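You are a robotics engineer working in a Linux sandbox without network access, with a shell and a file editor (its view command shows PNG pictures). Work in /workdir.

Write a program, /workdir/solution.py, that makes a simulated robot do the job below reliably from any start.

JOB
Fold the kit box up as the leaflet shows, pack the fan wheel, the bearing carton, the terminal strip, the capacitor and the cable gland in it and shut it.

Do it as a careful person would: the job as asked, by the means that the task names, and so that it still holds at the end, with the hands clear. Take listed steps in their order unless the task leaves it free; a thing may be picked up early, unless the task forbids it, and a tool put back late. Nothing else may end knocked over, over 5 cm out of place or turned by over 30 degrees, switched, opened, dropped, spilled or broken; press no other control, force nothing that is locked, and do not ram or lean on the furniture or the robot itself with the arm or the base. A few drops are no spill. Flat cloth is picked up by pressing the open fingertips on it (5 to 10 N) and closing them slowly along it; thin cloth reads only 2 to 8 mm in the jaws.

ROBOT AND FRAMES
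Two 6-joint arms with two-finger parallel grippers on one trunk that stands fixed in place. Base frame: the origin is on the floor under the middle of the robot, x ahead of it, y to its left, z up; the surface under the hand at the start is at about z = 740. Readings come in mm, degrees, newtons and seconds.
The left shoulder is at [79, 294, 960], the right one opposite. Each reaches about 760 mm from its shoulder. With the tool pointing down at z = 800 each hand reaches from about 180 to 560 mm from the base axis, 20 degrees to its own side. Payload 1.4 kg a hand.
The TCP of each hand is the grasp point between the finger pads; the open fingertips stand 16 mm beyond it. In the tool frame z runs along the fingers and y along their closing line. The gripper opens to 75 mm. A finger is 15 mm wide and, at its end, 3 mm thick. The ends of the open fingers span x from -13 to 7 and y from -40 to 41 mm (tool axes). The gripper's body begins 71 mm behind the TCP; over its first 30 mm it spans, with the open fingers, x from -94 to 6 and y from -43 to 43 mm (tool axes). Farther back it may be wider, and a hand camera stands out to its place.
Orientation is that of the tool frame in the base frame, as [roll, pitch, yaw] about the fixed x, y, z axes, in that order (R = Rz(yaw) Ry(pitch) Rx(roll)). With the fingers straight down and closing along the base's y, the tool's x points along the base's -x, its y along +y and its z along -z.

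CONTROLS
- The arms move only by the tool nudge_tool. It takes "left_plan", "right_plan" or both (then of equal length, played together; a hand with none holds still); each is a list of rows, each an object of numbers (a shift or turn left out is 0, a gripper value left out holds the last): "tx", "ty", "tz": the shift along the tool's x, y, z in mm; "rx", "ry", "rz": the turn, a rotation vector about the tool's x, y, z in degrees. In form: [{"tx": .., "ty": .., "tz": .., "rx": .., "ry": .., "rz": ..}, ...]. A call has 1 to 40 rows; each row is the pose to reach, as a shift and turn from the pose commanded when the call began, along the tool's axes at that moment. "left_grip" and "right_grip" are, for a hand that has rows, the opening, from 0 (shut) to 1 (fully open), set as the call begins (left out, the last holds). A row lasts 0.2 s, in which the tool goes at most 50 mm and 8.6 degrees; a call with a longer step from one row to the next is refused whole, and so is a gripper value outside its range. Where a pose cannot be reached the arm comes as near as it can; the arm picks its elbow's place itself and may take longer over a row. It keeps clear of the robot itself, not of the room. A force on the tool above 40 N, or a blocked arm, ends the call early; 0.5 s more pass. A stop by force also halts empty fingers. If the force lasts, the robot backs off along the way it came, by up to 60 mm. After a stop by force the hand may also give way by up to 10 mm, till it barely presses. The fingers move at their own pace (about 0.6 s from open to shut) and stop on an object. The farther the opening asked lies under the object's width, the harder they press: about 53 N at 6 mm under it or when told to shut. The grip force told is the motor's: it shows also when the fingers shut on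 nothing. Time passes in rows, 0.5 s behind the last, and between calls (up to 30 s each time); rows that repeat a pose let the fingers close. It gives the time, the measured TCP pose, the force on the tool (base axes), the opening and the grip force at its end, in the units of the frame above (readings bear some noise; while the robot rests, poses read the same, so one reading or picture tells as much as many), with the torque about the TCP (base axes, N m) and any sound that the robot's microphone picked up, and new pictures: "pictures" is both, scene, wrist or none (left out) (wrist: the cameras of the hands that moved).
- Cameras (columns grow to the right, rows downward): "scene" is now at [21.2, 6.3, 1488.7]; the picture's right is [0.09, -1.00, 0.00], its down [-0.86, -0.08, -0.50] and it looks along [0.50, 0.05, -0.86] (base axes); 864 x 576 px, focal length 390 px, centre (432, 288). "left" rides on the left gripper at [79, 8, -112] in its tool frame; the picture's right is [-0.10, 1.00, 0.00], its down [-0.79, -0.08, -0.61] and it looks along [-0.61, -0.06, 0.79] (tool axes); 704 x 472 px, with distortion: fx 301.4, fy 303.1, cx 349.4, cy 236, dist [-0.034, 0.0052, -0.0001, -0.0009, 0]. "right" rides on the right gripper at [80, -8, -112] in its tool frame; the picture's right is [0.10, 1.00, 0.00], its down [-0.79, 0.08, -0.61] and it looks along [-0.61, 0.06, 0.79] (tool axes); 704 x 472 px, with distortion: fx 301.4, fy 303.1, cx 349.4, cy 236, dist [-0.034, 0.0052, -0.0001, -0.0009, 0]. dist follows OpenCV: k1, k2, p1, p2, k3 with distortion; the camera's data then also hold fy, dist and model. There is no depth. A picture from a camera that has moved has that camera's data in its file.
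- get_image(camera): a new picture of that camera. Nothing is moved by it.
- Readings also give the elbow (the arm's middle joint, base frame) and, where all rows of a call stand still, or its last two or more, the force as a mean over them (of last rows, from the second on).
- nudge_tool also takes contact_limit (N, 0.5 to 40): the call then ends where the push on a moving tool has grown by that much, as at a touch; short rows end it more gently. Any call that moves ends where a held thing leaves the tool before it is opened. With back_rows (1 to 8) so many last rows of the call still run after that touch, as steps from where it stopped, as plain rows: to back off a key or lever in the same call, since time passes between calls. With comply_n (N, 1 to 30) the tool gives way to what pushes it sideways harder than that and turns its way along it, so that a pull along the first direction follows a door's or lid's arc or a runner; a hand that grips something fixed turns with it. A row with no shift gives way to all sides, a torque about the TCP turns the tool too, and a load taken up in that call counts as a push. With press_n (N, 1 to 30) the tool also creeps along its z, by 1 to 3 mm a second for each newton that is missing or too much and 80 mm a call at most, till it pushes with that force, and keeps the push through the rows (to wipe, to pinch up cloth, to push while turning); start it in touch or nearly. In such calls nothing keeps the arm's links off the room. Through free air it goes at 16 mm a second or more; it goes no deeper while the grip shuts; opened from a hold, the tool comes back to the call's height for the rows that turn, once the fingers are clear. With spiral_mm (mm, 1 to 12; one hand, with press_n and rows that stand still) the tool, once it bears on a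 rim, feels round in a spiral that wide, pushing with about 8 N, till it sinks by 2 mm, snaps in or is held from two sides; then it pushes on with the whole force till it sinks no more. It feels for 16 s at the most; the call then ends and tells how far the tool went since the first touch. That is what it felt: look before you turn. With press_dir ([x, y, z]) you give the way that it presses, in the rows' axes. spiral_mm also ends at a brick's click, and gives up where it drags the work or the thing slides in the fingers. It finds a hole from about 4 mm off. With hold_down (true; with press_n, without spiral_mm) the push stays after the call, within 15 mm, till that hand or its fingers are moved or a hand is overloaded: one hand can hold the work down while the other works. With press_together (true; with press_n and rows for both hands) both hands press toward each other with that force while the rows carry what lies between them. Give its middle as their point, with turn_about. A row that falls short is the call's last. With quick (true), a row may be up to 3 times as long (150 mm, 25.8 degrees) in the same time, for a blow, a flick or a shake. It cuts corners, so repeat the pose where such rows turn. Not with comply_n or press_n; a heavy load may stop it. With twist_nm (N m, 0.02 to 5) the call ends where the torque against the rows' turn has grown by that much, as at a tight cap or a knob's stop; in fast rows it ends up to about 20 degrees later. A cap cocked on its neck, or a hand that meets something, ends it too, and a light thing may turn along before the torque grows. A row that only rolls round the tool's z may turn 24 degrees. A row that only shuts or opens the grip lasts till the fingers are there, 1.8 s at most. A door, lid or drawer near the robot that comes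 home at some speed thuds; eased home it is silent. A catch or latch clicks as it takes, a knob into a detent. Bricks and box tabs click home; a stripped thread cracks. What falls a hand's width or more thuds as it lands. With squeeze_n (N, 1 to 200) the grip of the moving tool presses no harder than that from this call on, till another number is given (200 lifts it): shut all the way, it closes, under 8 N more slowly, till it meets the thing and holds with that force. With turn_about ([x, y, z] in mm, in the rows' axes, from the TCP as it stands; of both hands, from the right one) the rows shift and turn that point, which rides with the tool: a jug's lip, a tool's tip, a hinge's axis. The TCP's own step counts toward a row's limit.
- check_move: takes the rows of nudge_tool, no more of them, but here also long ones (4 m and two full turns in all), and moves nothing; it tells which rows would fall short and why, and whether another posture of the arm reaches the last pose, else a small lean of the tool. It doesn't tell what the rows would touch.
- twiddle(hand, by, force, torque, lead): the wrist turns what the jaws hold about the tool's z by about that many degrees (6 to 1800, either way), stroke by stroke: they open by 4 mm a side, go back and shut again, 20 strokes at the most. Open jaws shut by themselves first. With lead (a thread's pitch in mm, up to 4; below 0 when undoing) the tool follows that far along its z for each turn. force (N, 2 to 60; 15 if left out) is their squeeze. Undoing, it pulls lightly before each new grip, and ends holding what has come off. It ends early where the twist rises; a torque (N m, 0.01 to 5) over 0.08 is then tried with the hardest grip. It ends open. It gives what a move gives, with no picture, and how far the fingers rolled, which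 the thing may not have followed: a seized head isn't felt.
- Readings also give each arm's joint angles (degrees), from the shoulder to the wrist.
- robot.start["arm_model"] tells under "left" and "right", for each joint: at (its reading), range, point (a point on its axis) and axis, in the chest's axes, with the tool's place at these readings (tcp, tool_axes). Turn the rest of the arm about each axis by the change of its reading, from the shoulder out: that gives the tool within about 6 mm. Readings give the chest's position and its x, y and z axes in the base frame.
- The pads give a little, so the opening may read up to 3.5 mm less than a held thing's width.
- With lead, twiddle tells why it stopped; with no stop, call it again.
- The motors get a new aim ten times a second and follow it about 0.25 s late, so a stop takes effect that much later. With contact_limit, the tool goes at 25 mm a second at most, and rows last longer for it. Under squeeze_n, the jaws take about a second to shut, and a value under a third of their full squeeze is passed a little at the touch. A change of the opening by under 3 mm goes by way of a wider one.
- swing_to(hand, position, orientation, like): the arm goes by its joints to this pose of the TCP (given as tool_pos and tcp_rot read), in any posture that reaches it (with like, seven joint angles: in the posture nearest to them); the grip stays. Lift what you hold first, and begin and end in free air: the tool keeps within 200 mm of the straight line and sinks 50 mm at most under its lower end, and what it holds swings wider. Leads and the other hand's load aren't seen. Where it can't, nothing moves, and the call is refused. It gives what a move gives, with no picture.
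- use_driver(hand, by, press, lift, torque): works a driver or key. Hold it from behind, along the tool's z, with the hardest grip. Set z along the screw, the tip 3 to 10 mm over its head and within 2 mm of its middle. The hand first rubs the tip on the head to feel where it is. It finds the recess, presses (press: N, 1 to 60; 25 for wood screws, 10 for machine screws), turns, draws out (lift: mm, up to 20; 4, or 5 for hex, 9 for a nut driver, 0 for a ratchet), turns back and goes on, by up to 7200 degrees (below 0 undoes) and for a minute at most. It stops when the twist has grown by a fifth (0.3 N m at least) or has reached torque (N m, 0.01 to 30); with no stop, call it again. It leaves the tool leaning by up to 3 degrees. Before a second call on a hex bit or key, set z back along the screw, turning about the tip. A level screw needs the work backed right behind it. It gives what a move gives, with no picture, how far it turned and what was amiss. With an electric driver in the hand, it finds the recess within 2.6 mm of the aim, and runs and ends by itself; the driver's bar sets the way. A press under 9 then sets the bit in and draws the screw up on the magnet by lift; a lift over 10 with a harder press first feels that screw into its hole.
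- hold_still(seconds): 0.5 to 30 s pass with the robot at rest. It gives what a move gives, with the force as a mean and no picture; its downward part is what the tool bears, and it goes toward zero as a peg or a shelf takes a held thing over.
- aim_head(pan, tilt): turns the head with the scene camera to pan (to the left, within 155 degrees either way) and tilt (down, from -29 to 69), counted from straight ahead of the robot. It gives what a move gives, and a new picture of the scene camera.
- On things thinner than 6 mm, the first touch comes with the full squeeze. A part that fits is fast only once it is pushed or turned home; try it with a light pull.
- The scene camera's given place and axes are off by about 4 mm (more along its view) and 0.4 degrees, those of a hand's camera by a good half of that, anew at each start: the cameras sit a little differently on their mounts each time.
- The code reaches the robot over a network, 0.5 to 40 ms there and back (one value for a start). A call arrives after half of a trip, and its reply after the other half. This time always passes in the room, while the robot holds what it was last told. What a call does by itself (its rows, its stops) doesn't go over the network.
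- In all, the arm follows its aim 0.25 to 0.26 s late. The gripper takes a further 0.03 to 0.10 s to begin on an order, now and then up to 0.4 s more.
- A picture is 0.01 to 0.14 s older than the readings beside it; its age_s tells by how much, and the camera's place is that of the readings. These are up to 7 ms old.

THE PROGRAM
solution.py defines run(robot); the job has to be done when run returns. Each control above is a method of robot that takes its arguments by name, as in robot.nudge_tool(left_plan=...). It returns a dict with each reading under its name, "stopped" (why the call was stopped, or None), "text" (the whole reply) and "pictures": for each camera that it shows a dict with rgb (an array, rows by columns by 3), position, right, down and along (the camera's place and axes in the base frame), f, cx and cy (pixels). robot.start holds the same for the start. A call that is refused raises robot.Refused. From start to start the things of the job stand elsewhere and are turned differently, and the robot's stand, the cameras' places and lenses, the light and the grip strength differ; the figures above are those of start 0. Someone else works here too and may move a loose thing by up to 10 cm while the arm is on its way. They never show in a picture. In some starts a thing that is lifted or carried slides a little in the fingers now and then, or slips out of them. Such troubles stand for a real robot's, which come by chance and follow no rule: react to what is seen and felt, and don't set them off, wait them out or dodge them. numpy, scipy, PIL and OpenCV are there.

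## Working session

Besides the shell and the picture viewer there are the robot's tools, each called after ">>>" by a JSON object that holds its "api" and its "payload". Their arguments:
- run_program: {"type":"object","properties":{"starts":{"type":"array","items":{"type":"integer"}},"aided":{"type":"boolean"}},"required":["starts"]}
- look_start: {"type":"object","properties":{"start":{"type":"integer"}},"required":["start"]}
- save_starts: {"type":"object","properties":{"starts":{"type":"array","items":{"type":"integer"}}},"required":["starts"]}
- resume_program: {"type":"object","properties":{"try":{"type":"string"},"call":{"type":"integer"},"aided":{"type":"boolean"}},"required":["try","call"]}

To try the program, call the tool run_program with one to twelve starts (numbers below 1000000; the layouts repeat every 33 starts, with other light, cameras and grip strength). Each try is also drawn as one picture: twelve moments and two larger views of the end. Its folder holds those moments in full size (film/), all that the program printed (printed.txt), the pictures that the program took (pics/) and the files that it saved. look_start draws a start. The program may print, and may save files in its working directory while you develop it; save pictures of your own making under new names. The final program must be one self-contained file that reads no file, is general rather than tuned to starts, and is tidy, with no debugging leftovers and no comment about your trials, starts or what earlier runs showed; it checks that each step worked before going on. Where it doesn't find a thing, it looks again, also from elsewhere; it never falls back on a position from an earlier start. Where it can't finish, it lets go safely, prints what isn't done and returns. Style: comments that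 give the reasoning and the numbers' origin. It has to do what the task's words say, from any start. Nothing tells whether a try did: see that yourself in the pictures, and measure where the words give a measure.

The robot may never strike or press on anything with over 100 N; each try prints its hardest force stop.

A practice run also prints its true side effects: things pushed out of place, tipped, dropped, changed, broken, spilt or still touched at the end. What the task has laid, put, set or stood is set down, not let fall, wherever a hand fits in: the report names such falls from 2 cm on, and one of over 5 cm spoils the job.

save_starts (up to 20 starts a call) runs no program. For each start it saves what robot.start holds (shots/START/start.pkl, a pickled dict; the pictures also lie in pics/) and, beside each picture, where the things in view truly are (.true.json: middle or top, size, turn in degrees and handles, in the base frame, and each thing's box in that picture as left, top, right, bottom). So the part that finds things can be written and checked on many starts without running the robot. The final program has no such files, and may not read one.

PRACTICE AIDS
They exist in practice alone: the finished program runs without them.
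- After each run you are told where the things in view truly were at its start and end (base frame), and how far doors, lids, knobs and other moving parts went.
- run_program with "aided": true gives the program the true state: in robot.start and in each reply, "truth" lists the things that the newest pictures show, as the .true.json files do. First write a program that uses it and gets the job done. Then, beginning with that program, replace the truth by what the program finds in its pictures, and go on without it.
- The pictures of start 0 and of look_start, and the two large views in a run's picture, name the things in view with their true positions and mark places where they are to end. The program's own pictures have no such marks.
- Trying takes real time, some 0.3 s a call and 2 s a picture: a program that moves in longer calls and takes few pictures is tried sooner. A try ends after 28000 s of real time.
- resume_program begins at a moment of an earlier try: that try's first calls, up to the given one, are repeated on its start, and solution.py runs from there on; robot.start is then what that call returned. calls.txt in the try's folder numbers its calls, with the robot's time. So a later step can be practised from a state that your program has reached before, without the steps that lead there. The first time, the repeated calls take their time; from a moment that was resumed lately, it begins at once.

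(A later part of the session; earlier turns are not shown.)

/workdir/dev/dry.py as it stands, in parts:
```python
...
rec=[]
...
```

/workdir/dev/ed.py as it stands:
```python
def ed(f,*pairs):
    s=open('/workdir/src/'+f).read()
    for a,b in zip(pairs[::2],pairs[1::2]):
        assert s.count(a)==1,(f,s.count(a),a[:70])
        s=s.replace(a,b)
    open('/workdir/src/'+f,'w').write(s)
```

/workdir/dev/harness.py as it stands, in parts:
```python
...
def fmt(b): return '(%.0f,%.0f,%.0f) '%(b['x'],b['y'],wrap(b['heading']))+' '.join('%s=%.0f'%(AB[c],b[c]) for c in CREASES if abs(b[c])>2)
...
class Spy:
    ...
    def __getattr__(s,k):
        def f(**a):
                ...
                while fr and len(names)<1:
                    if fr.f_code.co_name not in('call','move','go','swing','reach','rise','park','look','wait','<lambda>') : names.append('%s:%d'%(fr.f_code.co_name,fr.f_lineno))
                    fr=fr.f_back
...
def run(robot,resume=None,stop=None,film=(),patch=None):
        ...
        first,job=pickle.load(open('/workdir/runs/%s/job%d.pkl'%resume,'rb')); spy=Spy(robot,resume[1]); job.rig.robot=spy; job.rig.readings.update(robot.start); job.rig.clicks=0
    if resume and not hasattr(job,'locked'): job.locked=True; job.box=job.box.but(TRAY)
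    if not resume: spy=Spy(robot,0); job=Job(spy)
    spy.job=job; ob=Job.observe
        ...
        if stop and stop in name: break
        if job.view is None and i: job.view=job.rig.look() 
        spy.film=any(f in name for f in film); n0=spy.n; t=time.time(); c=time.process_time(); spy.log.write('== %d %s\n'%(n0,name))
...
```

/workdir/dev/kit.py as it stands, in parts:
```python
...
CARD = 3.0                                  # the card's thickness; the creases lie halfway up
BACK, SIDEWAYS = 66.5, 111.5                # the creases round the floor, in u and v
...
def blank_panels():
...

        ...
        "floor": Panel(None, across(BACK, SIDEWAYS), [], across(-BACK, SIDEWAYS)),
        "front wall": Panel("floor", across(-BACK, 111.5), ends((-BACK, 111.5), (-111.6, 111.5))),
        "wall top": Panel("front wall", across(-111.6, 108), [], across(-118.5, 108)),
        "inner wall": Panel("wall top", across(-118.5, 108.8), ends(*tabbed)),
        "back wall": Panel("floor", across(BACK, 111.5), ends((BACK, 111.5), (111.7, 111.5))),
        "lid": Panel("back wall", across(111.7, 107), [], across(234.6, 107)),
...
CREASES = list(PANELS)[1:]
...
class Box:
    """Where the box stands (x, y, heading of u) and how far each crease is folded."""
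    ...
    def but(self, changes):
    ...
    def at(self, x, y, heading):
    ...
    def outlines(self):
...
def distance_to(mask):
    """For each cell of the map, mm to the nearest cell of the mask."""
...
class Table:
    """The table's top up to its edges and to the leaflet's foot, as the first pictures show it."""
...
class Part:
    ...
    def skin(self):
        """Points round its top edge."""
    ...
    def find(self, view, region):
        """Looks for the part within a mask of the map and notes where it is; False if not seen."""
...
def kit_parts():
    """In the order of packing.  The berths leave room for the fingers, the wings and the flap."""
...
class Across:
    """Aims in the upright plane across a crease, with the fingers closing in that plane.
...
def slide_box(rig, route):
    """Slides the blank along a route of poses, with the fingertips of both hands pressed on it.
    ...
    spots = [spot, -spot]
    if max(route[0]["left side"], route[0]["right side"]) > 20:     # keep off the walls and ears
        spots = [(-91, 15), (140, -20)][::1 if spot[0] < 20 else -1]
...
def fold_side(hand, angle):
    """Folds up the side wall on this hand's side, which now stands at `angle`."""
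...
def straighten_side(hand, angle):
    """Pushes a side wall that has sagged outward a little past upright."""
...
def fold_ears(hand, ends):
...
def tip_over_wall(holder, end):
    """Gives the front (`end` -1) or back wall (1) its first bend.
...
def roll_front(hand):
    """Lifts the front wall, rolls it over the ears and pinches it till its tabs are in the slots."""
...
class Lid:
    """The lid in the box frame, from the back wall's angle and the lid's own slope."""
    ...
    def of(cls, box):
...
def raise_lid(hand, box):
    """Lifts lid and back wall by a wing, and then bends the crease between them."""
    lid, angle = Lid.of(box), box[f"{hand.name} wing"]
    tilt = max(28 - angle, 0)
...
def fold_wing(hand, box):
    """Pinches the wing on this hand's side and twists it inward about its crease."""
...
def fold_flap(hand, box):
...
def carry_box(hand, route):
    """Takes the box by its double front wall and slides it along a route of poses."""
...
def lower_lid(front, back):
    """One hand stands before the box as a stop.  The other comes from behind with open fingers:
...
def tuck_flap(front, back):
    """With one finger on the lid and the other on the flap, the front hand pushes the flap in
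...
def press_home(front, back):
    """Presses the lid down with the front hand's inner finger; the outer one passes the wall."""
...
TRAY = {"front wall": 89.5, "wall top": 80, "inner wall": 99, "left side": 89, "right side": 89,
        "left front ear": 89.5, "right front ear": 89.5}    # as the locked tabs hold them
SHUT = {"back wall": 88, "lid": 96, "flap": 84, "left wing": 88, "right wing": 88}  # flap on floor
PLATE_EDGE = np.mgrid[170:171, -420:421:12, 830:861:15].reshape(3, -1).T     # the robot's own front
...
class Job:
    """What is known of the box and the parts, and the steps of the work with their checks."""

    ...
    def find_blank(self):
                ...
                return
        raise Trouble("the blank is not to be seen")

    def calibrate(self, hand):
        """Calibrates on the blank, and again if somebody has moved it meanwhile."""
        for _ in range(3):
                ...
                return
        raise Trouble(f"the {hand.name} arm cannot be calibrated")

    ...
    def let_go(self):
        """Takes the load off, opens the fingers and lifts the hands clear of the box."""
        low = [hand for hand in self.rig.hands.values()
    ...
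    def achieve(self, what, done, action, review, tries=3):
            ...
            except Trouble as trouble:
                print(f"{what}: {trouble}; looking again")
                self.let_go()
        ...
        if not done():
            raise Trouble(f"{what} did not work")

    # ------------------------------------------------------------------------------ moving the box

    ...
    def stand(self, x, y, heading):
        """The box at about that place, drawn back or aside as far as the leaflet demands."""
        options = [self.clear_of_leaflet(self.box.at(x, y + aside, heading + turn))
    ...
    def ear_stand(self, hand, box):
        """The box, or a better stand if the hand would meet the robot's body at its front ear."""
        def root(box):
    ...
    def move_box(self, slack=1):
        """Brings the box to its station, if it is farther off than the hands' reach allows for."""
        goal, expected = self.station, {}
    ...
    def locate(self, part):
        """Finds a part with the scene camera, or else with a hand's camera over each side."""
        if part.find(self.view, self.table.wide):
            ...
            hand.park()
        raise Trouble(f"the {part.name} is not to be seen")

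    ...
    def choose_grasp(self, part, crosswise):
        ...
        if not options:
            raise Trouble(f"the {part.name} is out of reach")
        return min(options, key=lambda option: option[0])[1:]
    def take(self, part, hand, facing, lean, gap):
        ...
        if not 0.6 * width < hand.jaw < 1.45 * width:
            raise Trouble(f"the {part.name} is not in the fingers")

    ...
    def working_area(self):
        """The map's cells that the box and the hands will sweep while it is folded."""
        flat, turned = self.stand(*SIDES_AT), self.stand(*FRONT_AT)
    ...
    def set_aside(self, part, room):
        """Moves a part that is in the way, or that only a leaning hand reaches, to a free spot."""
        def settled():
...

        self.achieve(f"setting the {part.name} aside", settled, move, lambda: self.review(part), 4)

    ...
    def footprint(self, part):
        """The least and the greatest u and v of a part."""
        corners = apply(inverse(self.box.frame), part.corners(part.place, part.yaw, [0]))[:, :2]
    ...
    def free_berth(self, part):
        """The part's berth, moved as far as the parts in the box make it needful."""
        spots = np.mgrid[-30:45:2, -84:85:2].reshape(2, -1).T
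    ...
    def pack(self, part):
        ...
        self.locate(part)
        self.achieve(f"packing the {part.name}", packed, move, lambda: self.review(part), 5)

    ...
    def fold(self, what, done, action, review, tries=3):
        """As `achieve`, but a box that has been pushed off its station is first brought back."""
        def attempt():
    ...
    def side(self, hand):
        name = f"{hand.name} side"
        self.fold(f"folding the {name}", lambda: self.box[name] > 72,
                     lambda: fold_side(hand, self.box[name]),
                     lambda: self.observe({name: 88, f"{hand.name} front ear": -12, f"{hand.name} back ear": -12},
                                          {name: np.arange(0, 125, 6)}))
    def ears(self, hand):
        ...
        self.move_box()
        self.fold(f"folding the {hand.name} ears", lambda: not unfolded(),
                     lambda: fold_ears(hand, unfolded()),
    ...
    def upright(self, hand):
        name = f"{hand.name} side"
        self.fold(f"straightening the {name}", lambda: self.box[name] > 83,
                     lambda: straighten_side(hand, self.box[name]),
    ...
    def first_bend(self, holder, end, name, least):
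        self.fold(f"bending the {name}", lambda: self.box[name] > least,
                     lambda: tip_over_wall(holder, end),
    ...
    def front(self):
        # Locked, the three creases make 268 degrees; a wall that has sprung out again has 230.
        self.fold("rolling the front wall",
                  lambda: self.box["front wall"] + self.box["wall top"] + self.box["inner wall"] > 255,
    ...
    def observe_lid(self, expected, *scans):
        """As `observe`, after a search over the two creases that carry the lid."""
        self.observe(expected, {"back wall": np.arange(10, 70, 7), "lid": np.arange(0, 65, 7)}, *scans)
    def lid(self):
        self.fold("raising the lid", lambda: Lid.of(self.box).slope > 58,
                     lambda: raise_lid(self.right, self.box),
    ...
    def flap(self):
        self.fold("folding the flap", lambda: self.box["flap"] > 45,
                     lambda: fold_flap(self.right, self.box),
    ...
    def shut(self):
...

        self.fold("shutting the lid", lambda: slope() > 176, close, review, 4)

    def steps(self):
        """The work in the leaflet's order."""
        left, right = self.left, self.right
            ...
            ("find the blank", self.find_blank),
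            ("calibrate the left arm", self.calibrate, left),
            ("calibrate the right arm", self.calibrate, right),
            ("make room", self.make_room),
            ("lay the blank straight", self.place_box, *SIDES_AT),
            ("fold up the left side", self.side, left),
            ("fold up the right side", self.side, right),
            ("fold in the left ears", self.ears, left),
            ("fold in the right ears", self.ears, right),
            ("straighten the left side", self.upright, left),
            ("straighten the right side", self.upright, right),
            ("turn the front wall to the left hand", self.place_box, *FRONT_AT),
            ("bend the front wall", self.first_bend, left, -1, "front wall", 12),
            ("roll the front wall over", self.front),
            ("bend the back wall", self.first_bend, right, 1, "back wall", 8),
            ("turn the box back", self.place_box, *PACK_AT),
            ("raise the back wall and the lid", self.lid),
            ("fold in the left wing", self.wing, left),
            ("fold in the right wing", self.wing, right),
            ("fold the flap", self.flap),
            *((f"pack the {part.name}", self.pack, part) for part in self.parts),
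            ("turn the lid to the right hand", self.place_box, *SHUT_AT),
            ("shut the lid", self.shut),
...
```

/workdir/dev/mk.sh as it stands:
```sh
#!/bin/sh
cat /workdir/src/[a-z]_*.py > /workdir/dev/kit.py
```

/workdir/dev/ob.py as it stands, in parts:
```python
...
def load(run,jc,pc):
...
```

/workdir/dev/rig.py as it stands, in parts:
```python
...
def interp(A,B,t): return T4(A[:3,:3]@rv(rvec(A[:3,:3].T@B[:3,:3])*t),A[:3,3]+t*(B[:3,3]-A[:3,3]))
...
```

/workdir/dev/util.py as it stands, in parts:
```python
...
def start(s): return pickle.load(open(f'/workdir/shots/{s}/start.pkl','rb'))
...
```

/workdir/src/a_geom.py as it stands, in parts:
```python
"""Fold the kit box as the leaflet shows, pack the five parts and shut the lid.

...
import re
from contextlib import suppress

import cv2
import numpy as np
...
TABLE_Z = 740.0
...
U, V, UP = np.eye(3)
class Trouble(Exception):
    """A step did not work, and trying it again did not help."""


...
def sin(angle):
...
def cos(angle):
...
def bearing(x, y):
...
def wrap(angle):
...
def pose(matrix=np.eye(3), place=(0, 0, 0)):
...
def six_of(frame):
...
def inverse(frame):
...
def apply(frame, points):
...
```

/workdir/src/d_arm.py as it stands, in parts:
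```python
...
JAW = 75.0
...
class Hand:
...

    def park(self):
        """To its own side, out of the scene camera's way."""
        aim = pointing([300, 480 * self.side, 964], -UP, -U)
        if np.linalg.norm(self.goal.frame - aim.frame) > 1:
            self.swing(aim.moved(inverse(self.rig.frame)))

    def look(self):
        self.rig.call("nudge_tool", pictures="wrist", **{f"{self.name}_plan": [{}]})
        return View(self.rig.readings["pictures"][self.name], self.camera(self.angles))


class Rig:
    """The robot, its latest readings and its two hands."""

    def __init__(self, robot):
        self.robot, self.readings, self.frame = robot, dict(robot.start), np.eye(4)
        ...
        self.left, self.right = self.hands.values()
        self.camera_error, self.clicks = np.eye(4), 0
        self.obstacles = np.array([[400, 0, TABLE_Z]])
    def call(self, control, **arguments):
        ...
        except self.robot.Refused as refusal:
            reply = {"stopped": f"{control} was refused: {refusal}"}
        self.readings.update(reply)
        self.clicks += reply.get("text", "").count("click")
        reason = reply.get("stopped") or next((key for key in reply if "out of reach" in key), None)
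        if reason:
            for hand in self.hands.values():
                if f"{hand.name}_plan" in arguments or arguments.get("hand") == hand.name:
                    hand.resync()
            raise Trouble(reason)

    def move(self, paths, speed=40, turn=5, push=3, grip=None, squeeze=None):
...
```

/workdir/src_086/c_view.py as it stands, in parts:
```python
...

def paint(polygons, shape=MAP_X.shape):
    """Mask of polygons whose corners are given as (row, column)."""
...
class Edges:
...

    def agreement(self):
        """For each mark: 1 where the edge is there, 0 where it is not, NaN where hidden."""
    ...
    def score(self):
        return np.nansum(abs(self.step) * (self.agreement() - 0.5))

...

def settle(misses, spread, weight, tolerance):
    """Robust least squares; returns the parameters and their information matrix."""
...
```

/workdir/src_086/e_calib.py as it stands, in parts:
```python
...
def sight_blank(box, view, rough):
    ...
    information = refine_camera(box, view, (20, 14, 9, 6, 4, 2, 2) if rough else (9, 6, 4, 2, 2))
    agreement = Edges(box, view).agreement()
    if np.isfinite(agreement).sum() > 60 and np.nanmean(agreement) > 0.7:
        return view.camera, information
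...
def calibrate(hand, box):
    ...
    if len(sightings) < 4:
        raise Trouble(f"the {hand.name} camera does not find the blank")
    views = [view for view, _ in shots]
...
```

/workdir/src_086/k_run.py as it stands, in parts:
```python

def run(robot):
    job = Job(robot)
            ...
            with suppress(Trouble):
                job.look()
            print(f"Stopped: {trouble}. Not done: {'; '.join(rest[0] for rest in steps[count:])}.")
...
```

```bash
cd /workdir; cat > src/j_job.py <<'E'
# ---------------------------------------------------------------------------------- the job

# Where the box stands for each stage (x, y, heading), so that both hands reach what they fold.
SIDES_AT, FRONT_AT = (370, -5, 0), (375, -15, -90)
PACK_AT, SHUT_AT = (345, 5, 0), (375, -20, -90)
POSE = ["x", "y", "heading"]
TRAY = {"front wall": 89.5, "wall top": 80, "inner wall": 99, "left side": 89, "right side": 89,
        "left front ear": 89.5, "right front ear": 89.5}        # as the locked tabs hold them
SHUT = {"back wall": 88, "lid": 95, "flap": 84, "left wing": 88, "right wing": 88}
STOWAGE = (-48, -102), (63, 102)            # the floor (u, v) that the flap and wings leave free
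CARRY, OVER_WALL = 33, 60                   # a part's foot just clears the others, or the wall
PLATE_EDGE = np.mgrid[170:171, -420:421:12, 830:861:15].reshape(3, -1).T    # the robot's own front


def over_part(place, facing, lean, floor=0):
    """Grasp in the base frame, with the fingertips 5 mm above what the part stands on."""
    side = np.array([cos(facing), sin(facing), 0])
    tip = np.r_[place[:2], TABLE_Z + floor + 5 + 7 * sin(abs(lean))] - 6 * sin(lean) * side
    return pointing(tip, -side * sin(lean) - UP * cos(lean), side)


class Job:
    """What is known of the box and the parts, and the steps of the work with their checks."""

    def __init__(self, robot):
        self.rig, self.parts = Rig(robot), kit_parts()
        self.left, self.right = self.rig.left, self.rig.right
        self.box = self.station = self.table = self.view = self.gaze = None
        self.locked = self.lid_home = False

    # ------------------------------------------------------------------------------ looking

    def believe(self, box):
        self.box, self.rig.frame, self.rig.obstacles = box, box.frame, box.skin()

    def fitted(self, box, scans):
        """The box fitted to the latest picture: its place, then the creases named in each scan."""
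        view, fits = self.view, []
        # The search widens till the edges agree: as expected, moved, or turned any way.
        for turns in (None, np.arange(-24, 25, 4), np.arange(-180, 180, 5)):
            guess = box if turns is None else match_outline(box, view, turns)
            guess = refine_box(guess, view, POSE)
            for ranges in scans:
                guess = scan_creases(guess, view, ranges)
            loose = [name for name in CREASES
                     if abs(guess[name]) > 3 and not (self.locked and name in TRAY)]
            guess = refine_box(guess, view, POSE + loose, (4, 3, 2, 2))
            fits.append((Edges(guess, view).score(), guess))
            if agreement(guess, view) > (0.85 if turns is None else 0.62):
                break
        return max(fits, key=lambda fit: fit[0])[1]

    def observe(self, expected=None, *scans):
        """Brings the box up to date.  A right fit agrees by 0.7 or more, a wrong one by 0.3."""
        box = self.box.but(expected or {})
        self.rig.obstacles = np.concatenate([self.box.skin(), box.skin()])
        for aside in (0, -20, 20):
            self.view = self.rig.look(self.gaze + [aside, 0])
            guess = self.fitted(box, scans)
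            if agreement(guess, self.view) > 0.45:
                self.believe(guess)
                return
        raise Trouble("the box is not to be seen")

    def find_blank(self):
        for self.gaze in np.array([(0, 58), (0, 50), (-12, 64), (12, 58)]):
            self.view = self.rig.look(self.gaze)
            box = match_outline(Box().at(400, 0, 0), self.view, np.arange(-180, 180, 4))
            self.box = refine_box(box, self.view, POSE)
            if agreement(self.box, self.view) > 0.6:
                self.rig.camera_error = scene_camera_error(self.box, self.view)
                self.observe()
                self.table = Table(self.view, self.box)
                return
        raise Trouble("the blank is not to be seen")

    def calibrate(self, hand):
        """Calibrates on the blank, and again if somebody has moved it meanwhile."""
        for _ in range(3):
            before, agreed = self.box, True
            try:
                calibrate(hand, before)
            except Trouble:
                agreed = False
            self.observe()
            if agreed and abs(six_of(inverse(before.frame) @ self.box.frame)).max() < 1.5:
                return
        raise Trouble(f"the {hand.name} arm cannot be calibrated")

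    # ------------------------------------------------------------------------------ trying

    def let_go(self):
        """Takes the load off, opens the fingers and lifts the hands clear of the box."""
        low = [hand for hand in self.rig.hands.values()
               if (self.rig.frame @ hand.now)[2, 3] < TABLE_Z + 200]
        for hand in low:
            with suppress(Trouble):
                hand.turn_joints(Aim(hand.now))
            opening = min(hand.jaw + 14, JAW)
            for _ in range(3):                  # a stop by force also halts the fingers
                with suppress(Trouble):
                    hand.go(hand.aim, grip=opening, squeeze=200)
                    break
        barred = []
        for hand in low:
            # Backing out along the fingers frees them from whatever they straddle.
            backed = hand.aim.moved(pose(place=-45 * hand.aim.frame[:3, 2]))
            try:
                hand.go(hand.eased(backed), hand.eased(backed.raised(55)), speed=100)
            except Trouble:
                barred.append(hand)
        for hand in barred:                     # the other arm is now out of its way
            with suppress(Trouble):
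                hand.go(hand.eased(hand.aim.raised(80)), speed=100)

    def achieve(self, what, done, action, review, tries=3, passable=None):
        """Does an action and reviews the result till it is done, or at the last passable."""
        for _ in range(tries):
            if done():
                return
            try:
                action()
            except Trouble as trouble:
                print(f"{what}: {trouble}; looking again")
                self.let_go()
            review()
        if not (passable or done)():
            raise Trouble(f"{what} did not work")

    # ------------------------------------------------------------------------------ moving the box

    def clear_of_leaflet(self, box):
        spare = self.table.spare(np.concatenate(box.outlines()))
        return box.but({"x": box["x"] + min(spare - 10, 0)})

    def stand(self, x, y, heading):
        """The box at about that place, drawn back or aside as far as the leaflet demands."""
        options = [self.clear_of_leaflet(self.box.at(x, y + aside, heading + turn))
                   for aside in (0, -25, 25, -50) for turn in (0, -8, 8)]
        return min(options, key=lambda box: x - box["x"] + 0.3 * abs(box["y"] - y)
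                   + 0.8 * abs(box["heading"] - heading))

    def ear_stand(self, hand, box):
        """The box, or a better stand if the hand would meet the robot's body at its front ear."""
        def root(box):
            return apply(box.frame, [-BACK, hand.side * SIDEWAYS, 0])[0]

        others = [self.clear_of_leaflet(box.at(SIDES_AT[0], y * hand.side, -10 * hand.side))
                  for y in (-80, 0, 70, 135)]
        return box if root(box) > 250 else max(others, key=root)

    def route(self, start, goal):
        """Poses from one to the other.  A half turn takes the lid by the right, which is free."""
        turn = wrap(goal["heading"] - start["heading"])
        turn += 360 * (turn < -150)
        places = np.linspace([start[key] for key in POSE],
                             [goal["x"], goal["y"], start["heading"] + turn], 13)
        return [start] + [self.clear_of_leaflet(start.at(*place)) for place in places[1:]]

    def place_box(self, x, y, heading):
        self.station = self.stand(x, y, heading)
        self.move_box()

    def move_box(self, slack=1):
        """Brings the box to its station, if it is farther off than the hands' reach allows for."""
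        goal, expected = self.station, {}

        def there():
            off = abs(six_of(inverse(goal.frame) @ self.box.frame))
            return np.hypot(*off[:2]) < 17 * slack and off[5] < 7 * slack

        def slide():
            route = self.route(self.box, goal)
            route = [box for box in route if abs(box["heading"] - route[0]["heading"]) <= 100]
            expected.update({key: route[-1][key] for key in POSE})
            if self.locked:
                carry_box(self.right, route)
            else:
                slide_box(self.rig, route)

        self.achieve("moving the box", there, slide, lambda: self.observe(expected), tries=5)

    # ------------------------------------------------------------------------------ the parts

    def locate(self, part):
        """Finds a part with the scene camera, or else with a hand's camera over each side."""
        if part.find(self.view, self.table.wide):
            return
        for y in (330, -330, 130, -130):
            hand = self.left if y > 0 else self.right
            for x in (300, 420):
                aim = pointing([x, y, TABLE_Z + 190], [0.2, 0, -1], -U)
                hand.swing(aim.moved(inverse(self.rig.frame)))
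                hand.go(hand.aim, grip=JAW)
                if part.find(hand.look(), self.table.wide):
                    return
            hand.park()
        raise Trouble(f"the {part.name} is not to be seen")

    def review(self, part):
        self.observe()
        self.locate(part)

    def inside(self, part):
        u, v, _ = apply(inverse(self.box.frame), [*part.place, TABLE_Z])
        return abs(u) < BACK and abs(v) < SIDEWAYS

    def grasps(self, part, crosswise):
        """Each hand, facing and lean that reaches the part and the gap it leaves, easiest first."""
        options, floor = [], CARD * self.inside(part)
        things = np.concatenate([self.box.skin()]
                                + [other.skin() for other in self.parts if other is not part])
        things = things[things[:, 2] > TABLE_Z + 2 * CARD * self.inside(part)]
        step = 30 if part.round else 90 if crosswise or part.size[0] == part.size[1] else 180
        for hand, facing in product(self.rig.hands.values(), part.yaw + np.arange(0, 360, step)):
            askew = abs(wrap(facing - bearing(*(hand.arm.points[0][:2] - part.place))))
            cost = 0.1 * askew + part.width(facing) - 0.2 * hand.side * part.place[1]
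            # Leaning more than 42 degrees, the camera would meet the table.
            for lean in (0, 10, 20, 28, 35, 42, -15, -28) * int(askew <= 108):
                aim = over_part(part.place, facing, lean, floor)
                if (clearance(aim, JAW, PLATE_EDGE) > 11
                        and min(hand.arm.room(aim.raised(z).frame) for z in (0, 45)) > 2):
                    gap = min(clearance(aim, part.width(facing) + 20, things), 14)
                    options.append((cost + abs(lean) - 4 * gap, hand, facing, lean, gap))
                    cost += 100                 # other leans are only for want of better
        if not options:
            raise Trouble(f"the {part.name} is out of reach")
        return [option[1:] for option in sorted(options, key=lambda option: option[0])]

    def take(self, part, crosswise):
        """Grips the part by the easiest grasp that the robot allows; returns hand and lean."""
        self.rig.frame = np.eye(4)
        for hand, facing, lean, gap in self.grasps(part, crosswise):
            aim = over_part(part.place, facing, lean, CARD * self.inside(part))
            with suppress(Refusal):
                hand.other.park()
                hand.swing(hand.eased(aim.raised(90)))
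                if len(hand.feasible([aim.raised(45), aim])) == 2:
                    break
        else:
            raise Trouble(f"the {part.name} is out of reach")
        width = part.width(facing)
        hand.go(aim.raised(45), speed=150, grip=min(width + np.clip(14 + gap, 8, 28), JAW),
                squeeze=200)
        hand.go(aim, speed=70)
        hand.go(aim, grip=0, squeeze=30)
        if not 10 < hand.jaw < 1.45 * width:
            raise Trouble(f"the {part.name} is not in the fingers")
        return hand, lean

    @staticmethod
    def set_down(part, hand, way, aim, opening):
        """Carries the part along a way, lowers it till it bears on something and lets go."""
        try:
            hand.go(hand.aim.raised(CARRY), *way, speed=130, turn=8)
            hand.go(aim.raised(10), speed=80)
            hand.go(aim.raised(-1).pushing(-2.5 * UP), speed=20)
        finally:
            part.place = hand.now[:2, 3]        # also where to look for it if it has slipped out
        if hand.jaw < 8:
            raise Trouble(f"the {part.name} has slipped out")
        hand.go(Aim(hand.now), grip=min(hand.jaw + opening, JAW), squeeze=200)
        hand.go(*(hand.eased(hand.aim.raised(z)) for z in (60, 140)), speed=150)

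    def working_area(self):
        """The map's cells that the box and the hands will sweep while it is folded."""
        flat, turned = self.stand(*SIDES_AT), self.stand(*FRONT_AT)
        boxes = self.route(self.box, flat)
        for hand in self.rig.hands.values():
            boxes += self.route(self.ear_stand(hand, flat), turned)
        area = paint([cell_of(outline) for box in boxes for outline in box.outlines()]) > 0
        return area | (map_distance([flat["x"], flat["y"]]) < 190)

    def free_spot(self, part, room, shoulder, lean):
        """The nearest place for a part that is clear, on the table and within easy reach."""
        span = map_distance(shoulder)
        # Each need that a cell falls short of counts against it, the table's edge above all.
        needs = [(20, part.radius + 15 - distance_to(~self.table.top)),
                 (4, part.radius + 32 - room), (4, 250 - MAP_X),
                 (4, span - 425 - 4 * min(lean, 0)), (4, 260 + 4 * max(lean, 0) - span),
                 (0.1, map_distance(part.place))]
        needs += [(5, part.radius + other.radius + 40 - map_distance(other.place))
                  for other in self.parts if other is not part]
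        best = sum(weight * np.maximum(need, 0) for weight, need in needs).argmin()
        return np.array([MAP_X.flat[best], MAP_Y.flat[best]])

    def set_aside(self, part, room):
        """Moves a part that is in the way, or that only a leaning hand reaches, to a free spot."""
        def clear():
            return room[tuple(np.round(cell_of(part.place)).astype(int))] > part.radius + 18

        def settled():
            return clear() and abs(self.grasps(part, True)[0][2]) < 20

        def move():
            hand, lean = self.take(part, True)
            shoulder = hand.arm.points[0][:2]
            spot = self.free_spot(part, room, shoulder, lean)
            aim = over_part(spot, bearing(*(shoulder - spot)), lean)
            self.set_down(part, hand, [aim.raised(CARRY)], aim, 22)

        self.achieve(f"setting the {part.name} aside", settled, move, lambda: self.review(part),
                     tries=5, passable=clear)

    def make_room(self):
        for part in self.parts:
            self.locate(part)
        room = distance_to(self.working_area())
        # The outer ones first, which frees their places for the others.
        for part in sorted(self.parts, key=lambda part: -abs(part.place[1])):
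            self.set_aside(part, room)

    def footprint(self, part):
        """The least and the greatest u and v of a part."""
        corners = apply(inverse(self.box.frame), part.corners(part.place, part.yaw, [0]))[:, :2]
        return corners.min(0), corners.max(0)

    def free_berth(self, part):
        """The part's berth, moved as far as the parts in the box make it needful."""
        spots = np.mgrid[-30:45:2, -84:85:2].reshape(2, -1).T
        half = part.size[1::-1] / 2
        low, high = np.array(STOWAGE)
        gap = np.minimum(spots - half - low, high - half - spots).min(1)
        for other in self.parts:
            if other is not part and self.inside(other):
                low, high = self.footprint(other)
                apart = np.maximum(low - spots, spots - high) - half - [8, 0]   # 8 for a finger
                gap = np.minimum(gap, apart.max(1))
        cost = np.linalg.norm(spots - part.berth, axis=1) + 20 * np.maximum(6 - gap, 0)
        return spots[cost.argmin()]

    def packed(self, part):
        low, high = self.footprint(part)
        return (low > STOWAGE[0]).all() and (high < STOWAGE[1]).all()

    def pack(self, part):
        def move():
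            hand, lean = self.take(part, False)
            frame, facing = self.box.frame, self.box["heading"] + 90 * hand.side
            berth = over_part(apply(frame, [*self.free_berth(part), 0]), facing, lean, CARD)
            way = [berth.raised(CARRY)]
            if not self.inside(part):
                u, v, _ = apply(inverse(frame), [*part.place, TABLE_Z])
                corner, gate = (over_part(apply(frame, [15, np.sign(v) * wide, 0]), facing, lean)
                                for wide in (max(abs(v), SIDEWAYS + 125), SIDEWAYS + 55))
                # It stays low till it is beside the box, so that it has not far to fall, and
                # from behind it comes round a corner, so that the hand's body misses the lid.
                way = [hand.eased(corner.raised(CARRY))] * int(u > 15) + [
                    gate.raised(CARRY), gate.raised(OVER_WALL), berth.raised(OVER_WALL - CARD)]
            self.set_down(part, hand, way, berth, 9)

        self.locate(part)
        self.achieve(f"packing the {part.name}", lambda: self.packed(part), move,
                     lambda: self.review(part), tries=6)

    def check_packing(self):
        """A part may have pushed another one about, so all are looked at once more."""
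        for part in self.parts:
            self.pack(part)

    # ------------------------------------------------------------------------------ the folds

    def fold(self, what, done, action, review, **options):
        """As `achieve`, but a box that has been pushed off its station is first brought back."""
        def attempt():
            self.move_box(slack=2)
            action()

        self.achieve(what, done, attempt, review, **options)

    def side(self, hand):
        name = f"{hand.name} side"
        expected = {name: 88, f"{hand.name} front ear": -12, f"{hand.name} back ear": -12}
        self.fold(f"folding the {name}", lambda: self.box[name] > 72,
                  lambda: fold_side(hand, self.box[name]),
                  lambda: self.observe(expected, {name: np.arange(0, 125, 6)}))

    def ears(self, hand):
        names = {-1: f"{hand.name} front ear", 1: f"{hand.name} back ear"}
        scans = [{name: np.arange(-20, 125, 6)} for name in names.values()]

        def unfolded():
            return [end for end, name in names.items() if self.box[name] < 64]

        self.station = self.ear_stand(hand, self.box)
        self.move_box()
        self.fold(f"folding the {hand.name} ears", lambda: not unfolded(),
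                  lambda: fold_ears(hand, unfolded()),
                  lambda: self.observe(dict.fromkeys(names.values(), 84), *scans))

    def upright(self, hand):
        name = f"{hand.name} side"
        self.fold(f"straightening the {name}", lambda: self.box[name] > 83,
                  lambda: straighten_side(hand, self.box[name]),
                  lambda: self.observe({}, {name: np.arange(60, 110, 4)}),
                  passable=lambda: self.box[name] > 75)

    def first_bend(self, holder, end, name, least):
        self.fold(f"bending the {name}", lambda: self.box[name] > least,
                  lambda: tip_over_wall(holder, end),
                  lambda: self.observe({name: 18}, {name: np.arange(0, 50, 3)}))

    def front(self):
        scan = {"front wall": (20, 45, 70, 86), "wall top": (5, 40, 63), "inner wall": (5, 40, 80)}
        # Locked, the three creases make 268 degrees; a wall that has sprung out again has 230.
        self.fold("rolling the front wall", lambda: sum(self.box[name] for name in scan) > 255,
                  lambda: roll_front(self.left), lambda: self.observe(TRAY, scan))
        self.box, self.locked = self.box.but(TRAY), True

    def observe_lid(self, expected, *scans):
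        """As `observe`, after a search over the two creases that carry the lid."""
        self.observe(expected, {"back wall": np.arange(10, 70, 7), "lid": np.arange(0, 65, 7)},
                     *scans)

    def lid(self):
        self.fold("raising the lid", lambda: Lid.of(self.box).slope > 58,
                  lambda: raise_lid(self.right, self.box),
                  lambda: self.observe_lid({"back wall": 44, "lid": 31}))

    def wing(self, hand):
        name = f"{hand.name} wing"
        # Below 80 degrees a wing may land on the side wall instead of inside it.
        self.fold(f"folding the {name}", lambda: self.box[name] > 80,
                  lambda: fold_wing(hand, self.box),
                  lambda: self.observe_lid({name: 86}, {name: np.arange(0, 115, 6)}),
                  passable=lambda: self.box[name] > 72)

    def flap(self):
        self.fold("folding the flap", lambda: self.box["flap"] > 45,
                  lambda: fold_flap(self.right, self.box),
                  lambda: self.observe_lid({"flap": 60}, {"flap": np.arange(0, 100, 6)}))

    def shut(self):
        def tucked():
            return Lid.of(self.box).slope > 160

        def close():
            front, back = Across(self.left, (-68, 0), -U), Across(self.right, (68, 0), U)
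            if not tucked():
                lower_lid(front, back)
                tuck_flap(front, back)
            self.lid_home = press_home(front, back)

        def review():
            # Only the flap's friction holds the lid, so it is now down or else wide open.
            if self.lid_home:
                self.rig.obstacles = self.box.but(SHUT).skin()
            self.view = self.rig.look(self.gaze)
            shut = self.fitted(self.box.but(SHUT), [{"lid": np.arange(72, 97, 4)}])
            if agreement(shut, self.view) > 0.65:
                self.believe(shut)
            else:
                self.lid_home = False
                self.observe_lid({"back wall": 40, "lid": 36}, {"flap": np.arange(45, 100, 9)})

        # The picture tells the slope of a lowered lid only to 7 degrees, so it is also felt.
        self.fold("shutting the lid", lambda: tucked() and self.lid_home, close, review, tries=4,
                  passable=lambda: Lid.of(self.box).slope > 176)

    def steps(self):
        """The work in the leaflet's order."""
        left, right = self.left, self.right
        return [
            ("find the blank", self.find_blank),
            ("calibrate the left arm", self.calibrate, left),
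            ("calibrate the right arm", self.calibrate, right),
            ("make room", self.make_room),
            ("lay the blank straight", self.place_box, *SIDES_AT),
            ("fold up the left side", self.side, left),
            ("fold up the right side", self.side, right),
            ("fold in the left ears", self.ears, left),
            ("fold in the right ears", self.ears, right),
            ("straighten the left side", self.upright, left),
            ("straighten the right side", self.upright, right),
            ("turn the front wall to the left hand", self.place_box, *FRONT_AT),
            ("bend the front wall", self.first_bend, left, -1, "front wall", 12),
            ("roll the front wall over", self.front),
            ("bend the back wall", self.first_bend, right, 1, "back wall", 8),
            ("turn the box back", self.place_box, *PACK_AT),
            ("raise the back wall and the lid", self.lid),
            ("fold in the left wing", self.wing, left),
            ("fold in the right wing", self.wing, right),
            ("fold the flap", self.flap),
            *((f"pack the {part.name}", self.pack, part) for part in self.parts),
            ("check the packing", self.check_packing),
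            ("turn the lid to the right hand", self.place_box, *SHUT_AT),
            ("shut the lid", self.shut),
        ]


E
python - <<'E'
import sys; sys.path.insert(0,'dev')
from ed import ed
ed('a_geom.py','from contextlib import suppress\n','from contextlib import suppress\nfrom itertools import product\n',
'''    """A step did not work, and trying it again did not help."""
''','''    """Something did not go as planned."""


class Refusal(Trouble):
    """The robot has refused a call, and nothing has moved."""
''')
ed('c_view.py','''def paint(polygons''','''def map_distance(place):
    return np.hypot(MAP_X - place[0], MAP_Y - place[1])


def paint(polygons''','''def settle(misses''','''def agreement(box, view):
    """The share of the box's edges that the picture shows where they are believed to be."""
    return np.nanmean(Edges(box, view).found())


def settle(misses''','    def agreement(self):','    def found(self):','(self.agreement() - 0.5)','(self.found() - 0.5)')
ed('e_calib.py','''    agreement = Edges(box, view).agreement()
    if np.isfinite(agreement).sum() > 60 and np.nanmean(agreement) > 0.7:''','''    found = Edges(box, view).found()
    if np.isfinite(found).sum() > 60 and np.nanmean(found) > 0.7:''')
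ed('d_arm.py','''            reply = {"stopped": f"{control} was refused: {refusal}"}
        self.readings.update(reply)
        self.clicks += reply.get("text", "").count("click")
        reason = reply.get("stopped") or next((key for key in reply if "out of reach" in key), None)
        if reason:
            for hand in self.hands.values():
                if f"{hand.name}_plan" in arguments or arguments.get("hand") == hand.name:
                    hand.resync()
            raise Trouble(reason)
''','''            trouble = Refusal(f"{control} was refused: {refusal}")
        else:
            self.readings.update(reply)
            self.clicks += reply["text"].count("click")
            reason = reply.get("stopped") or next((k for k in reply if "out of reach" in k), None)
            trouble = reason and Trouble(reason)
        if trouble:
            for hand in self.hands.values():
                if f"{hand.name}_plan" in arguments or arguments.get("hand") == hand.name:
                    hand.resync()
            raise trouble
''','''    def look(self):
        """A picture of the scene camera, with both hands out of its way."""
        with suppress(Trouble):             # the right arm may bar the left one's way
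            self.left.park()
        self.right.park()
        self.left.park()
        self.call("get_image", camera="scene")
''','''    def park(self):
        with suppress(Trouble):             # the right arm may bar the left one's way
            self.left.park()
        self.right.park()
        self.left.park()

    def look(self, gaze):
        """A picture of the scene camera at a pan and tilt, with both hands out of its way."""
        self.park()
        if self.gaze == tuple(gaze):
            self.call("get_image", camera="scene")
        else:
            self.call("aim_head", pan=float(gaze[0]), tilt=float(gaze[1]))
            self.gaze = tuple(gaze)
''','self.camera_error, self.clicks = np.eye(4), 0','self.camera_error, self.gaze, self.clicks = np.eye(4), None, 0')
ed('k_run.py','job.look()','job.rig.park()')
E
sed -i 's/\.agreement()/.found()/' dev/harness.py dev/ob.py; sed -i 's/job.view=job.rig.look() /job.view=job.rig.look(job.gaze)/' dev/harness.py
python - <<'E'
s=open('/workdir/dev/harness.py').read()
s=s.replace("    if resume and not hasattr(job,'locked'): job.locked=True; job.box=job.box.but(TRAY)\n","    if resume: mend(job)\n")
s=s.replace("def run(robot","def mend(job):\n    if not hasattr(job,'gaze'): job.gaze=np.array([0,58]); job.rig.gaze=(0,58); job.lid_home=False; job.rig.obstacles=job.box.skin()\n    return job\ndef run(robot")
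s=s.replace("'swing','reach'","'swing','turn_joints','reach'")
open('/workdir/dev/harness.py','w').write(s)
E
sh dev/mk.sh; python -m pyflakes dev/kit.py; cat > /tmp/t.py <<'E'
import sys; sys.path.insert(0,'/workdir/dev')
from harness import *
import glob
f=sorted(glob.glob('/workdir/runs/086_start10/job*.pkl'),key=lambda p:int(p.split('job')[-1][:-4]))[3]
job=mend(pickle.load(open(f,'rb'))[1]); p=pickle.load(open(sorted(glob.glob('/workdir/runs/086_start10/p0[0-5]*_scene.pkl'))[-1],'rb')); job.view=View(p,camera_pose(p)@p['err'])
for q in job.parts: job.locate(q); print(q.name,q.place,q.yaw)
print(fmt(job.box))
part=job.parts[3]; t=time.time()
for h,f,l,g in job.grasps(part,True):
    a=over_part(part.place,f,l); n=Aim(h.arm.forward(h.arm.solve(a.frame)[0])[0]); print(h.name,f,l,round(g),'true %.0f nominal %.0f'%(clearance(a,75,PLATE_EDGE),clearance(n,75,PLATE_EDGE)))
print(time.time()-t)
E
python /tmp/t.py | head -40
```

```text
fan wheel [ 344.8 -410.9] 0.0
bearing carton [470.4  71.8] 30.0
terminal strip [280.1 187.7] 2.0
capacitor [217.8  99.6] 160.0
cable gland [ 284.1 -364.6] 0.0
(363,-120,-27) 
left 160.0 -28 14 true 27 nominal 24
right 160.0 -28 14 true 27 nominal 21
right 340.0 35 14 true 14 nominal 6
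right 340.0 42 14 true 26 nominal 16
0.12560248374938965
python3.13: No module named pyflakes
```

```bash
cd /workdir; cat > dev/full.py <<'E'
"""whole-job dry run (no physics): catches Python errors and unreachable aims.  full.py RUN START"""
import sys,glob,traceback,time; sys.path.insert(0,'/workdir/dev')
from dry import *
import dry
from harness import mend
kit.agreement=lambda *a:1; kit.print=lambda *a: None; Hand.feasible=lambda s,a:a
PH=kit.press_home; kit.press_home=lambda *a:(PH(*a),True)[1]
Job.fitted=lambda s,b,sc:b
SW=Hand.swing; TJ=Hand.turn_joints; det=[]
def tj(s,a):
    fr=sys._getframe(1); L=fr.f_locals
    if 'ways' in L and len(L['ways'])>1: det.append('%s[%s %s %.0f>%.0f/%.0f]'%(fr.f_back.f_code.co_name,s.name[0],[round(x) for x in (L['first'].frame[2,3]-L['start'].frame[2,3],L['last'].frame[2,3]-L['aim'].frame[2,3])],L['ways'][0][0],max(w[0] for w in L['ways']),L['wanted']))
    TJ(s,a)
Hand.turn_joints=tj
BP=np.array([[x,y,z] for x in (-94,-60,-30,6) for y in (-43,0,43) for z in (-87,-130,-175,-220)]+[[x,y,z] for x in (50,100) for y in(-28,28) for z in(-108,-155)])
MV=Rig.move; hh=[]
def mv(s,paths,**k):
    MV(s,paths,**k); A,B=(Aim(h.arm.forward(h.posture)[0]) for h in s.hands.values())
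    hh.append(min(clearance(A,0,apply(B.frame,BP)),clearance(B,0,apply(A.frame,BP))))
Rig.move=mv
def go(runno,start):
    f=sorted(glob.glob(f'/workdir/runs/{runno}_start{start}/job*.pkl'),key=lambda p:int(p.split('job')[-1][:-4]))
    first,job=pickle.load(open(f[3],'rb')); mend(job); d=f[3].rsplit('/',1)[0]; job.locked=False; job.rig.clicks=0
    p=pickle.load(open(sorted(glob.glob(d+'/p0[0-5]*_scene.pkl'))[-1],'rb')); job.view=View(p,camera_pose(p)@p['err']); rig=job.rig
    job.table.wide|=(paint([np.argwhere(job.table.top)])>0)&(MAP_X<480)
    rig.call=lambda *a,**k: rec.append(None); view=job.view; rig.look=lambda g:(rig.park(),view)[1]
    L=job.locate; cur=[None]
    job.locate=lambda part: L(part) if part.place is None else None
    T=job.take; S=job.set_down
    def take(part,cw): _,facing,*_=job.grasps(part,cw)[0]; JW[0]=part.width(facing); cur[0]=facing; return T(part,cw)
    def sd(part,hand,way,aim,*a): S(part,hand,way,aim,*a); part.yaw+=bearing(*aim.frame[:2,0])-cur[0]
    job.take=take; job.set_down=sd
    Across.outer_finger=property(lambda s:42 if abs(s.point[1])>100 else 0)
    out=[str([round(job.stand(*SIDES_AT)[k]) for k in POSE])]
    for name,step,*args in job.steps()[first:]:
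        rec.clear(); det.clear(); hh.clear(); JW[0]=9 if 'shut' not in name else 60; e=''
        try: step(*args)
        except Trouble as t: e=str(t)
        except Exception: print(name,traceback.format_exc()[-600:]); sys.exit()
        R=[r for r in rec if r]
        if R:
            w=min(R); x=min(r[5] for r in R)
            if e or w[0]<2 or x<165 or det or min(hh)<HH: out.append('  %s: %.0f%s%d@%s%d x%.0f hh%.0f %s %s'%(name,*w[:5],x,min(hh),e,' '.join(det)))
        elif e: out.append(name+' '+e)
    print(start,'\n'.join(out))
import os; HH=float(os.environ.get('HH',0))
for s in sys.argv[2:]: go(sys.argv[1],s)
E
sed -i "s/'swing','reach'/'swing','turn_joints','tj','mv','reach'/" dev/dry.py; time HH=45 python dev/full.py 086 6 22 10 | cut -c1-260 | head -70
```

```text
6 [370, -5, 0]
  fold up the left side: 34l3@start_side1250 x270 hh41  
  fold up the right side: 34r3@start_side1250 x270 hh36  
  fold in the left ears: 3l5@fold_ear1322 x175 hh9  
  fold in the right ears: 3r5@fold_ear1321 x175 hh16  
  roll the front wall over: 32l3@roll_front1409 x275 hh13  
  raise the back wall and the lid: 8r3@raise_lid1481 x282 hh38  
  fold in the left wing: 12l5@fold_wing1500 x230 hh-9  
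  fold in the right wing: 8r5@fold_wing1500 x230 hh-11  
  fold the flap: 23r3@fold_flap1511 x277 hh-6  
  pack the cable gland: 14r3@set_down1867 x241 hh339  park[r [50, 0] 10>33/17]
  turn the lid to the right hand: 40r3@carry_box1529 x211 hh344  park[r [100, 0] -6>21/17]
  shut the lid: 17r4@lower_lid1548 x275 hh40  
22 [297, -55, 0]
  fold up the left side: 28l3@start_side1250 x197 hh42  
  fold up the right side: 40r2@fold_side1269 x197 hh40  
  fold in the left ears: 3l5@fold_ear1322 x148 hh20  
  fold in the right ears: 3r5@fold_ear1322 x173 hh14  
  turn the front wall to the left hand: 35r2@slide_box1219 x207 hh4  
  roll the front wall over: 25l3@roll_front1409 x275 hh16  
  raise the back wall and the lid: 8r3@raise_lid1481 x238 hh39  park[l [50, 0] 14>28/17]
  fold in the left wing: 4l5@fold_wing1500 x186 hh-7  
  fold in the right wing: 13r5@fold_wing1500 x186 hh-7  
  fold the flap: 11r3@fold_flap1511 x233 hh-11  
  pack the bearing carton: 11l3@set_down1867 x244 hh298  park[l [50, 0] 14>33/17]
  pack the capacitor: 2l3@set_down1867 x227 hh306  park[l [50, 0] 13>36/17]
  pack the cable gland: 5r5@set_down1859 x226 hh381  park[r [50, 0] 4>27/17]
  turn the lid to the right hand: 41r3@carry_box1529 x187 hh335  park[r [100, 0] -8>4/1]
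10 [363, 20, 0]
  fold up the left side: 35l3@start_side1250 x263 hh40  
  fold in the left ears: 3l5@fold_ear1322 x171 hh19  
  fold in the right ears: 3r5@fold_ear1321 x171 hh8  
  turn the front wall to the left hand: 35r2@slide_box1219 x204 hh44  
  roll the front wall over: 27l3@roll_front1409 x275 hh15  
  raise the back wall and the lid: 5r3@raise_lid1481 x282 hh37  
  fold in the left wing: 9l5@fold_wing1500 x230 hh-2  
  fold in the right wing: 8r5@fold_wing1500 x230 hh-8  
  fold the flap: 23r3@fold_flap1511 x277 hh-7  
  pack the cable gland: 15r3@set_down1867 x185 hh339  park[r [50, 0] 9>34/17]
  turn the lid to the right hand: 40r3@carry_box1529 x211 hh341  park[r [100, 0] -7>22/17]
real	2m52.058s
user	2m49.655s
sys	0m0.494s
```

```bash
cd /workdir; python - <<'E'
import sys; sys.path.insert(0,'dev')
from ed import ed
ed('j_job.py','''                slide_box(self.rig, route)
''','''                slide_box(self.rig, route)
            self.box = route[-1]
''')
E
sh dev/mk.sh; ls runs/086_start22/p*scene* | tail -3; CROP=130,60,620 W=800 C=1 python dev/v.py 086_start22 $(ls runs/086_start22/p*scene* | tail -1 | sed 's/.*p0*\([0-9]*\)_.*/\1s/'); cat > /tmp/t.py <<'E'
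import sys; sys.path.insert(0,'/workdir/dev')
from harness import *
import glob
for r in ['086_start22','086_start15']+sorted(x[14:] for x in glob.glob('/workdir/runs/080_*')):
    f=sorted(glob.glob(f'/workdir/runs/{r}/job*.pkl'),key=lambda p:int(p.split('job')[-1][:-4]))[-1]
    job=mend(pickle.load(open(f,'rb'))[1]); job.box=Box(); b=job.stand(*SIDES_AT)
    o=[]
    for h in job.rig.hands.values():
        e=job.ear_stand(h,b); o.append(fmt(e)+'root %.0f'%apply(e.frame,[-BACK,h.side*SIDEWAYS,0])[0])
    print(r,fmt(b),o,np.interp(np.arange(-400,401,100),MAP_Y[0],job.table.far).astype(int))
E
python /tmp/t.py | head -40
```

```text
runs/086_start22/p167_scene.pkl
runs/086_start22/p183_scene.pkl
runs/086_start22/p199_scene.pkl
086_start22 (297,-55,0)  ['(295,-80,-10) root 249', '(325,-135,10) root 278'] [898 898 654 634 586 554 614 898 898]
086_start15 (370,-5,-8)  ['(370,-5,-8) root 320', '(370,-5,-8) root 289'] [698 654 634 636 620 898 898 898 822]
080_start0 (370,-5,0)  ['(370,-5,0) root 304', '(370,-5,0) root 304'] [898 898 898 824 746 714 686 664 848]
080_start16 (370,-5,0)  ['(370,-5,0) root 304', '(370,-5,0) root 304'] [898 898 898 766 762 764 762 876 898]
080_start2 (370,-5,0)  ['(370,-5,0) root 304', '(370,-5,0) root 304'] [638 650 668 688 718 898 898 898 898]
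080_start22 (297,-55,0)  ['(295,-80,-10) root 249', '(325,-135,10) root 278'] [898 898 654 634 586 554 614 898 898]
080_start29 (370,-5,0)  ['(370,-5,0) root 304', '(370,-5,0) root 304'] [898 898 820 816 812 806 898 898 898]
```

View /workdir/pics/a.png

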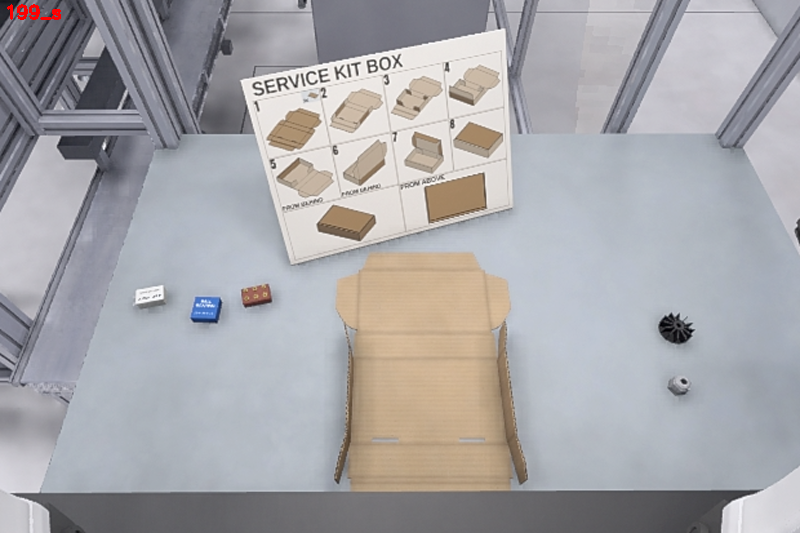

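```bash
cd /workdir; python - <<'E'
import sys; sys.path.insert(0,'dev')
from ed import ed
ed('j_job.py','''        others = [self.clear_of_leaflet(box.at(SIDES_AT[0], y * hand.side, -10 * hand.side))
                  for y in (-80, 0, 70, 135)]
        return box if root(box) > 250 else max(others, key=root)
''','''        def cost(box):
            return 2 * max(290 - root(box), 0) + abs(box["heading"]) + 0.2 * abs(box["y"])

        others = [self.clear_of_leaflet(box.at(SIDES_AT[0], y * hand.side, turn * hand.side))
                  for y in (-80, 0, 70, 135) for turn in (0, -10, -22)]
        return box if root(box) > 265 else min(others, key=cost)
''')
E
sh dev/mk.sh; python /tmp/t.py | head -1;  time python -m cProfile -s cumtime dev/full.py 086 22 | cut -c1-200 | head -40
```

```text
086_start22 (297,-55,0)  ['(328,-80,-22) root 308', '(339,-135,22) root 319'] [898 898 654 634 586 554 614 898 898]
22 [297, -55, 0]
  raise the back wall and the lid: 8r3@raise_lid1481 x238 hh39  park[l [50, 0] 14>28/17]
  fold in the left wing: 4l5@fold_wing1500 x186 hh-7  
  fold in the right wing: 13r5@fold_wing1500 x186 hh-7  
  fold the flap: 11r3@fold_flap1511 x233 hh-11  
  pack the bearing carton: 11l3@set_down1871 x244 hh298  park[l [50, 0] 14>33/17]
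  pack the capacitor: 2l3@set_down1871 x227 hh306  park[l [50, 0] 13>36/17]
  pack the cable gland: 5r5@set_down1863 x226 hh381  park[r [50, 0] 4>27/17]
  turn the lid to the right hand: 41r3@carry_box1529 x187 hh335  park[r [100, 0] -6>21/17]
         23745823 function calls (23690749 primitive calls) in 79.778 seconds

   Ordered by: cumulative time

   ncalls  tottime  percall  cumtime  percall filename:lineno(function)
    850/1    0.109    0.000   79.783   79.783 {built-in method builtins.exec}
        1    0.000    0.000   79.783   79.783 full.py:1(<module>)
        1    0.003    0.003   77.154   77.154 full.py:21(go)
    47/35    0.001    0.000   75.847    2.167 kit.py:1720(achieve)
     4793    4.876    0.001   58.455    0.012 kit.py:564(solve)
     2496    0.024    0.000   50.723    0.020 kit.py:577(room)
99932/69404    0.106    0.000   46.422    0.001 {built-in method builtins.min}
       15    0.025    0.002   35.556    2.370 kit.py:1816(grasps)
     2541    0.011    0.000   34.293    0.013 kit.py:1830(<genexpr>)
    62279    2.427    0.000   31.885    0.001 kit.py:555(true_pose)
       14    0.000    0.000   27.950    1.996 kit.py:1971(fold)
       10    0.000    0.000   27.302    2.730 kit.py:1944(pack)
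        5    0.000    0.000   25.152    5.030 kit.py:1945(move)
        5    0.000    0.000   24.065    4.813 full.py:30(take)
       12    0.000    0.000   24.027    2.002 kit.py:1973(attempt)
        2    0.000    0.000   20.494   10.247 kit.py:1986(ears)
   182374   13.648    0.000   19.811    0.000 kit.py:546(forward)
        2    0.000    0.000   17.021    8.511 kit.py:1996(<lambda>)
        2    0.000    0.000   17.021    8.511 kit.py:1329(fold_ears)
       84    0.006    0.000   16.493    0.196 kit.py:674(swing)
        4    0.001    0.000   16.478    4.120 kit.py:1294(fold_ear)
      265    0.011    0.000   15.259    0.058 kit.py:667(leeway)
       96    0.017    0.000   14.980    0.156 kit.py:1299(aim)
   117002    4.515    0.000   14.726    0.000 numeric.py:1556(cross)
        1    0.000    0.000   13.354   13.354 kit.py:1913(make_room)
        5    0.000    0.000   12.477    2.495 kit.py:1895(set_aside)
real	1m20.304s
user	1m18.614s
sys	0m0.291s
```

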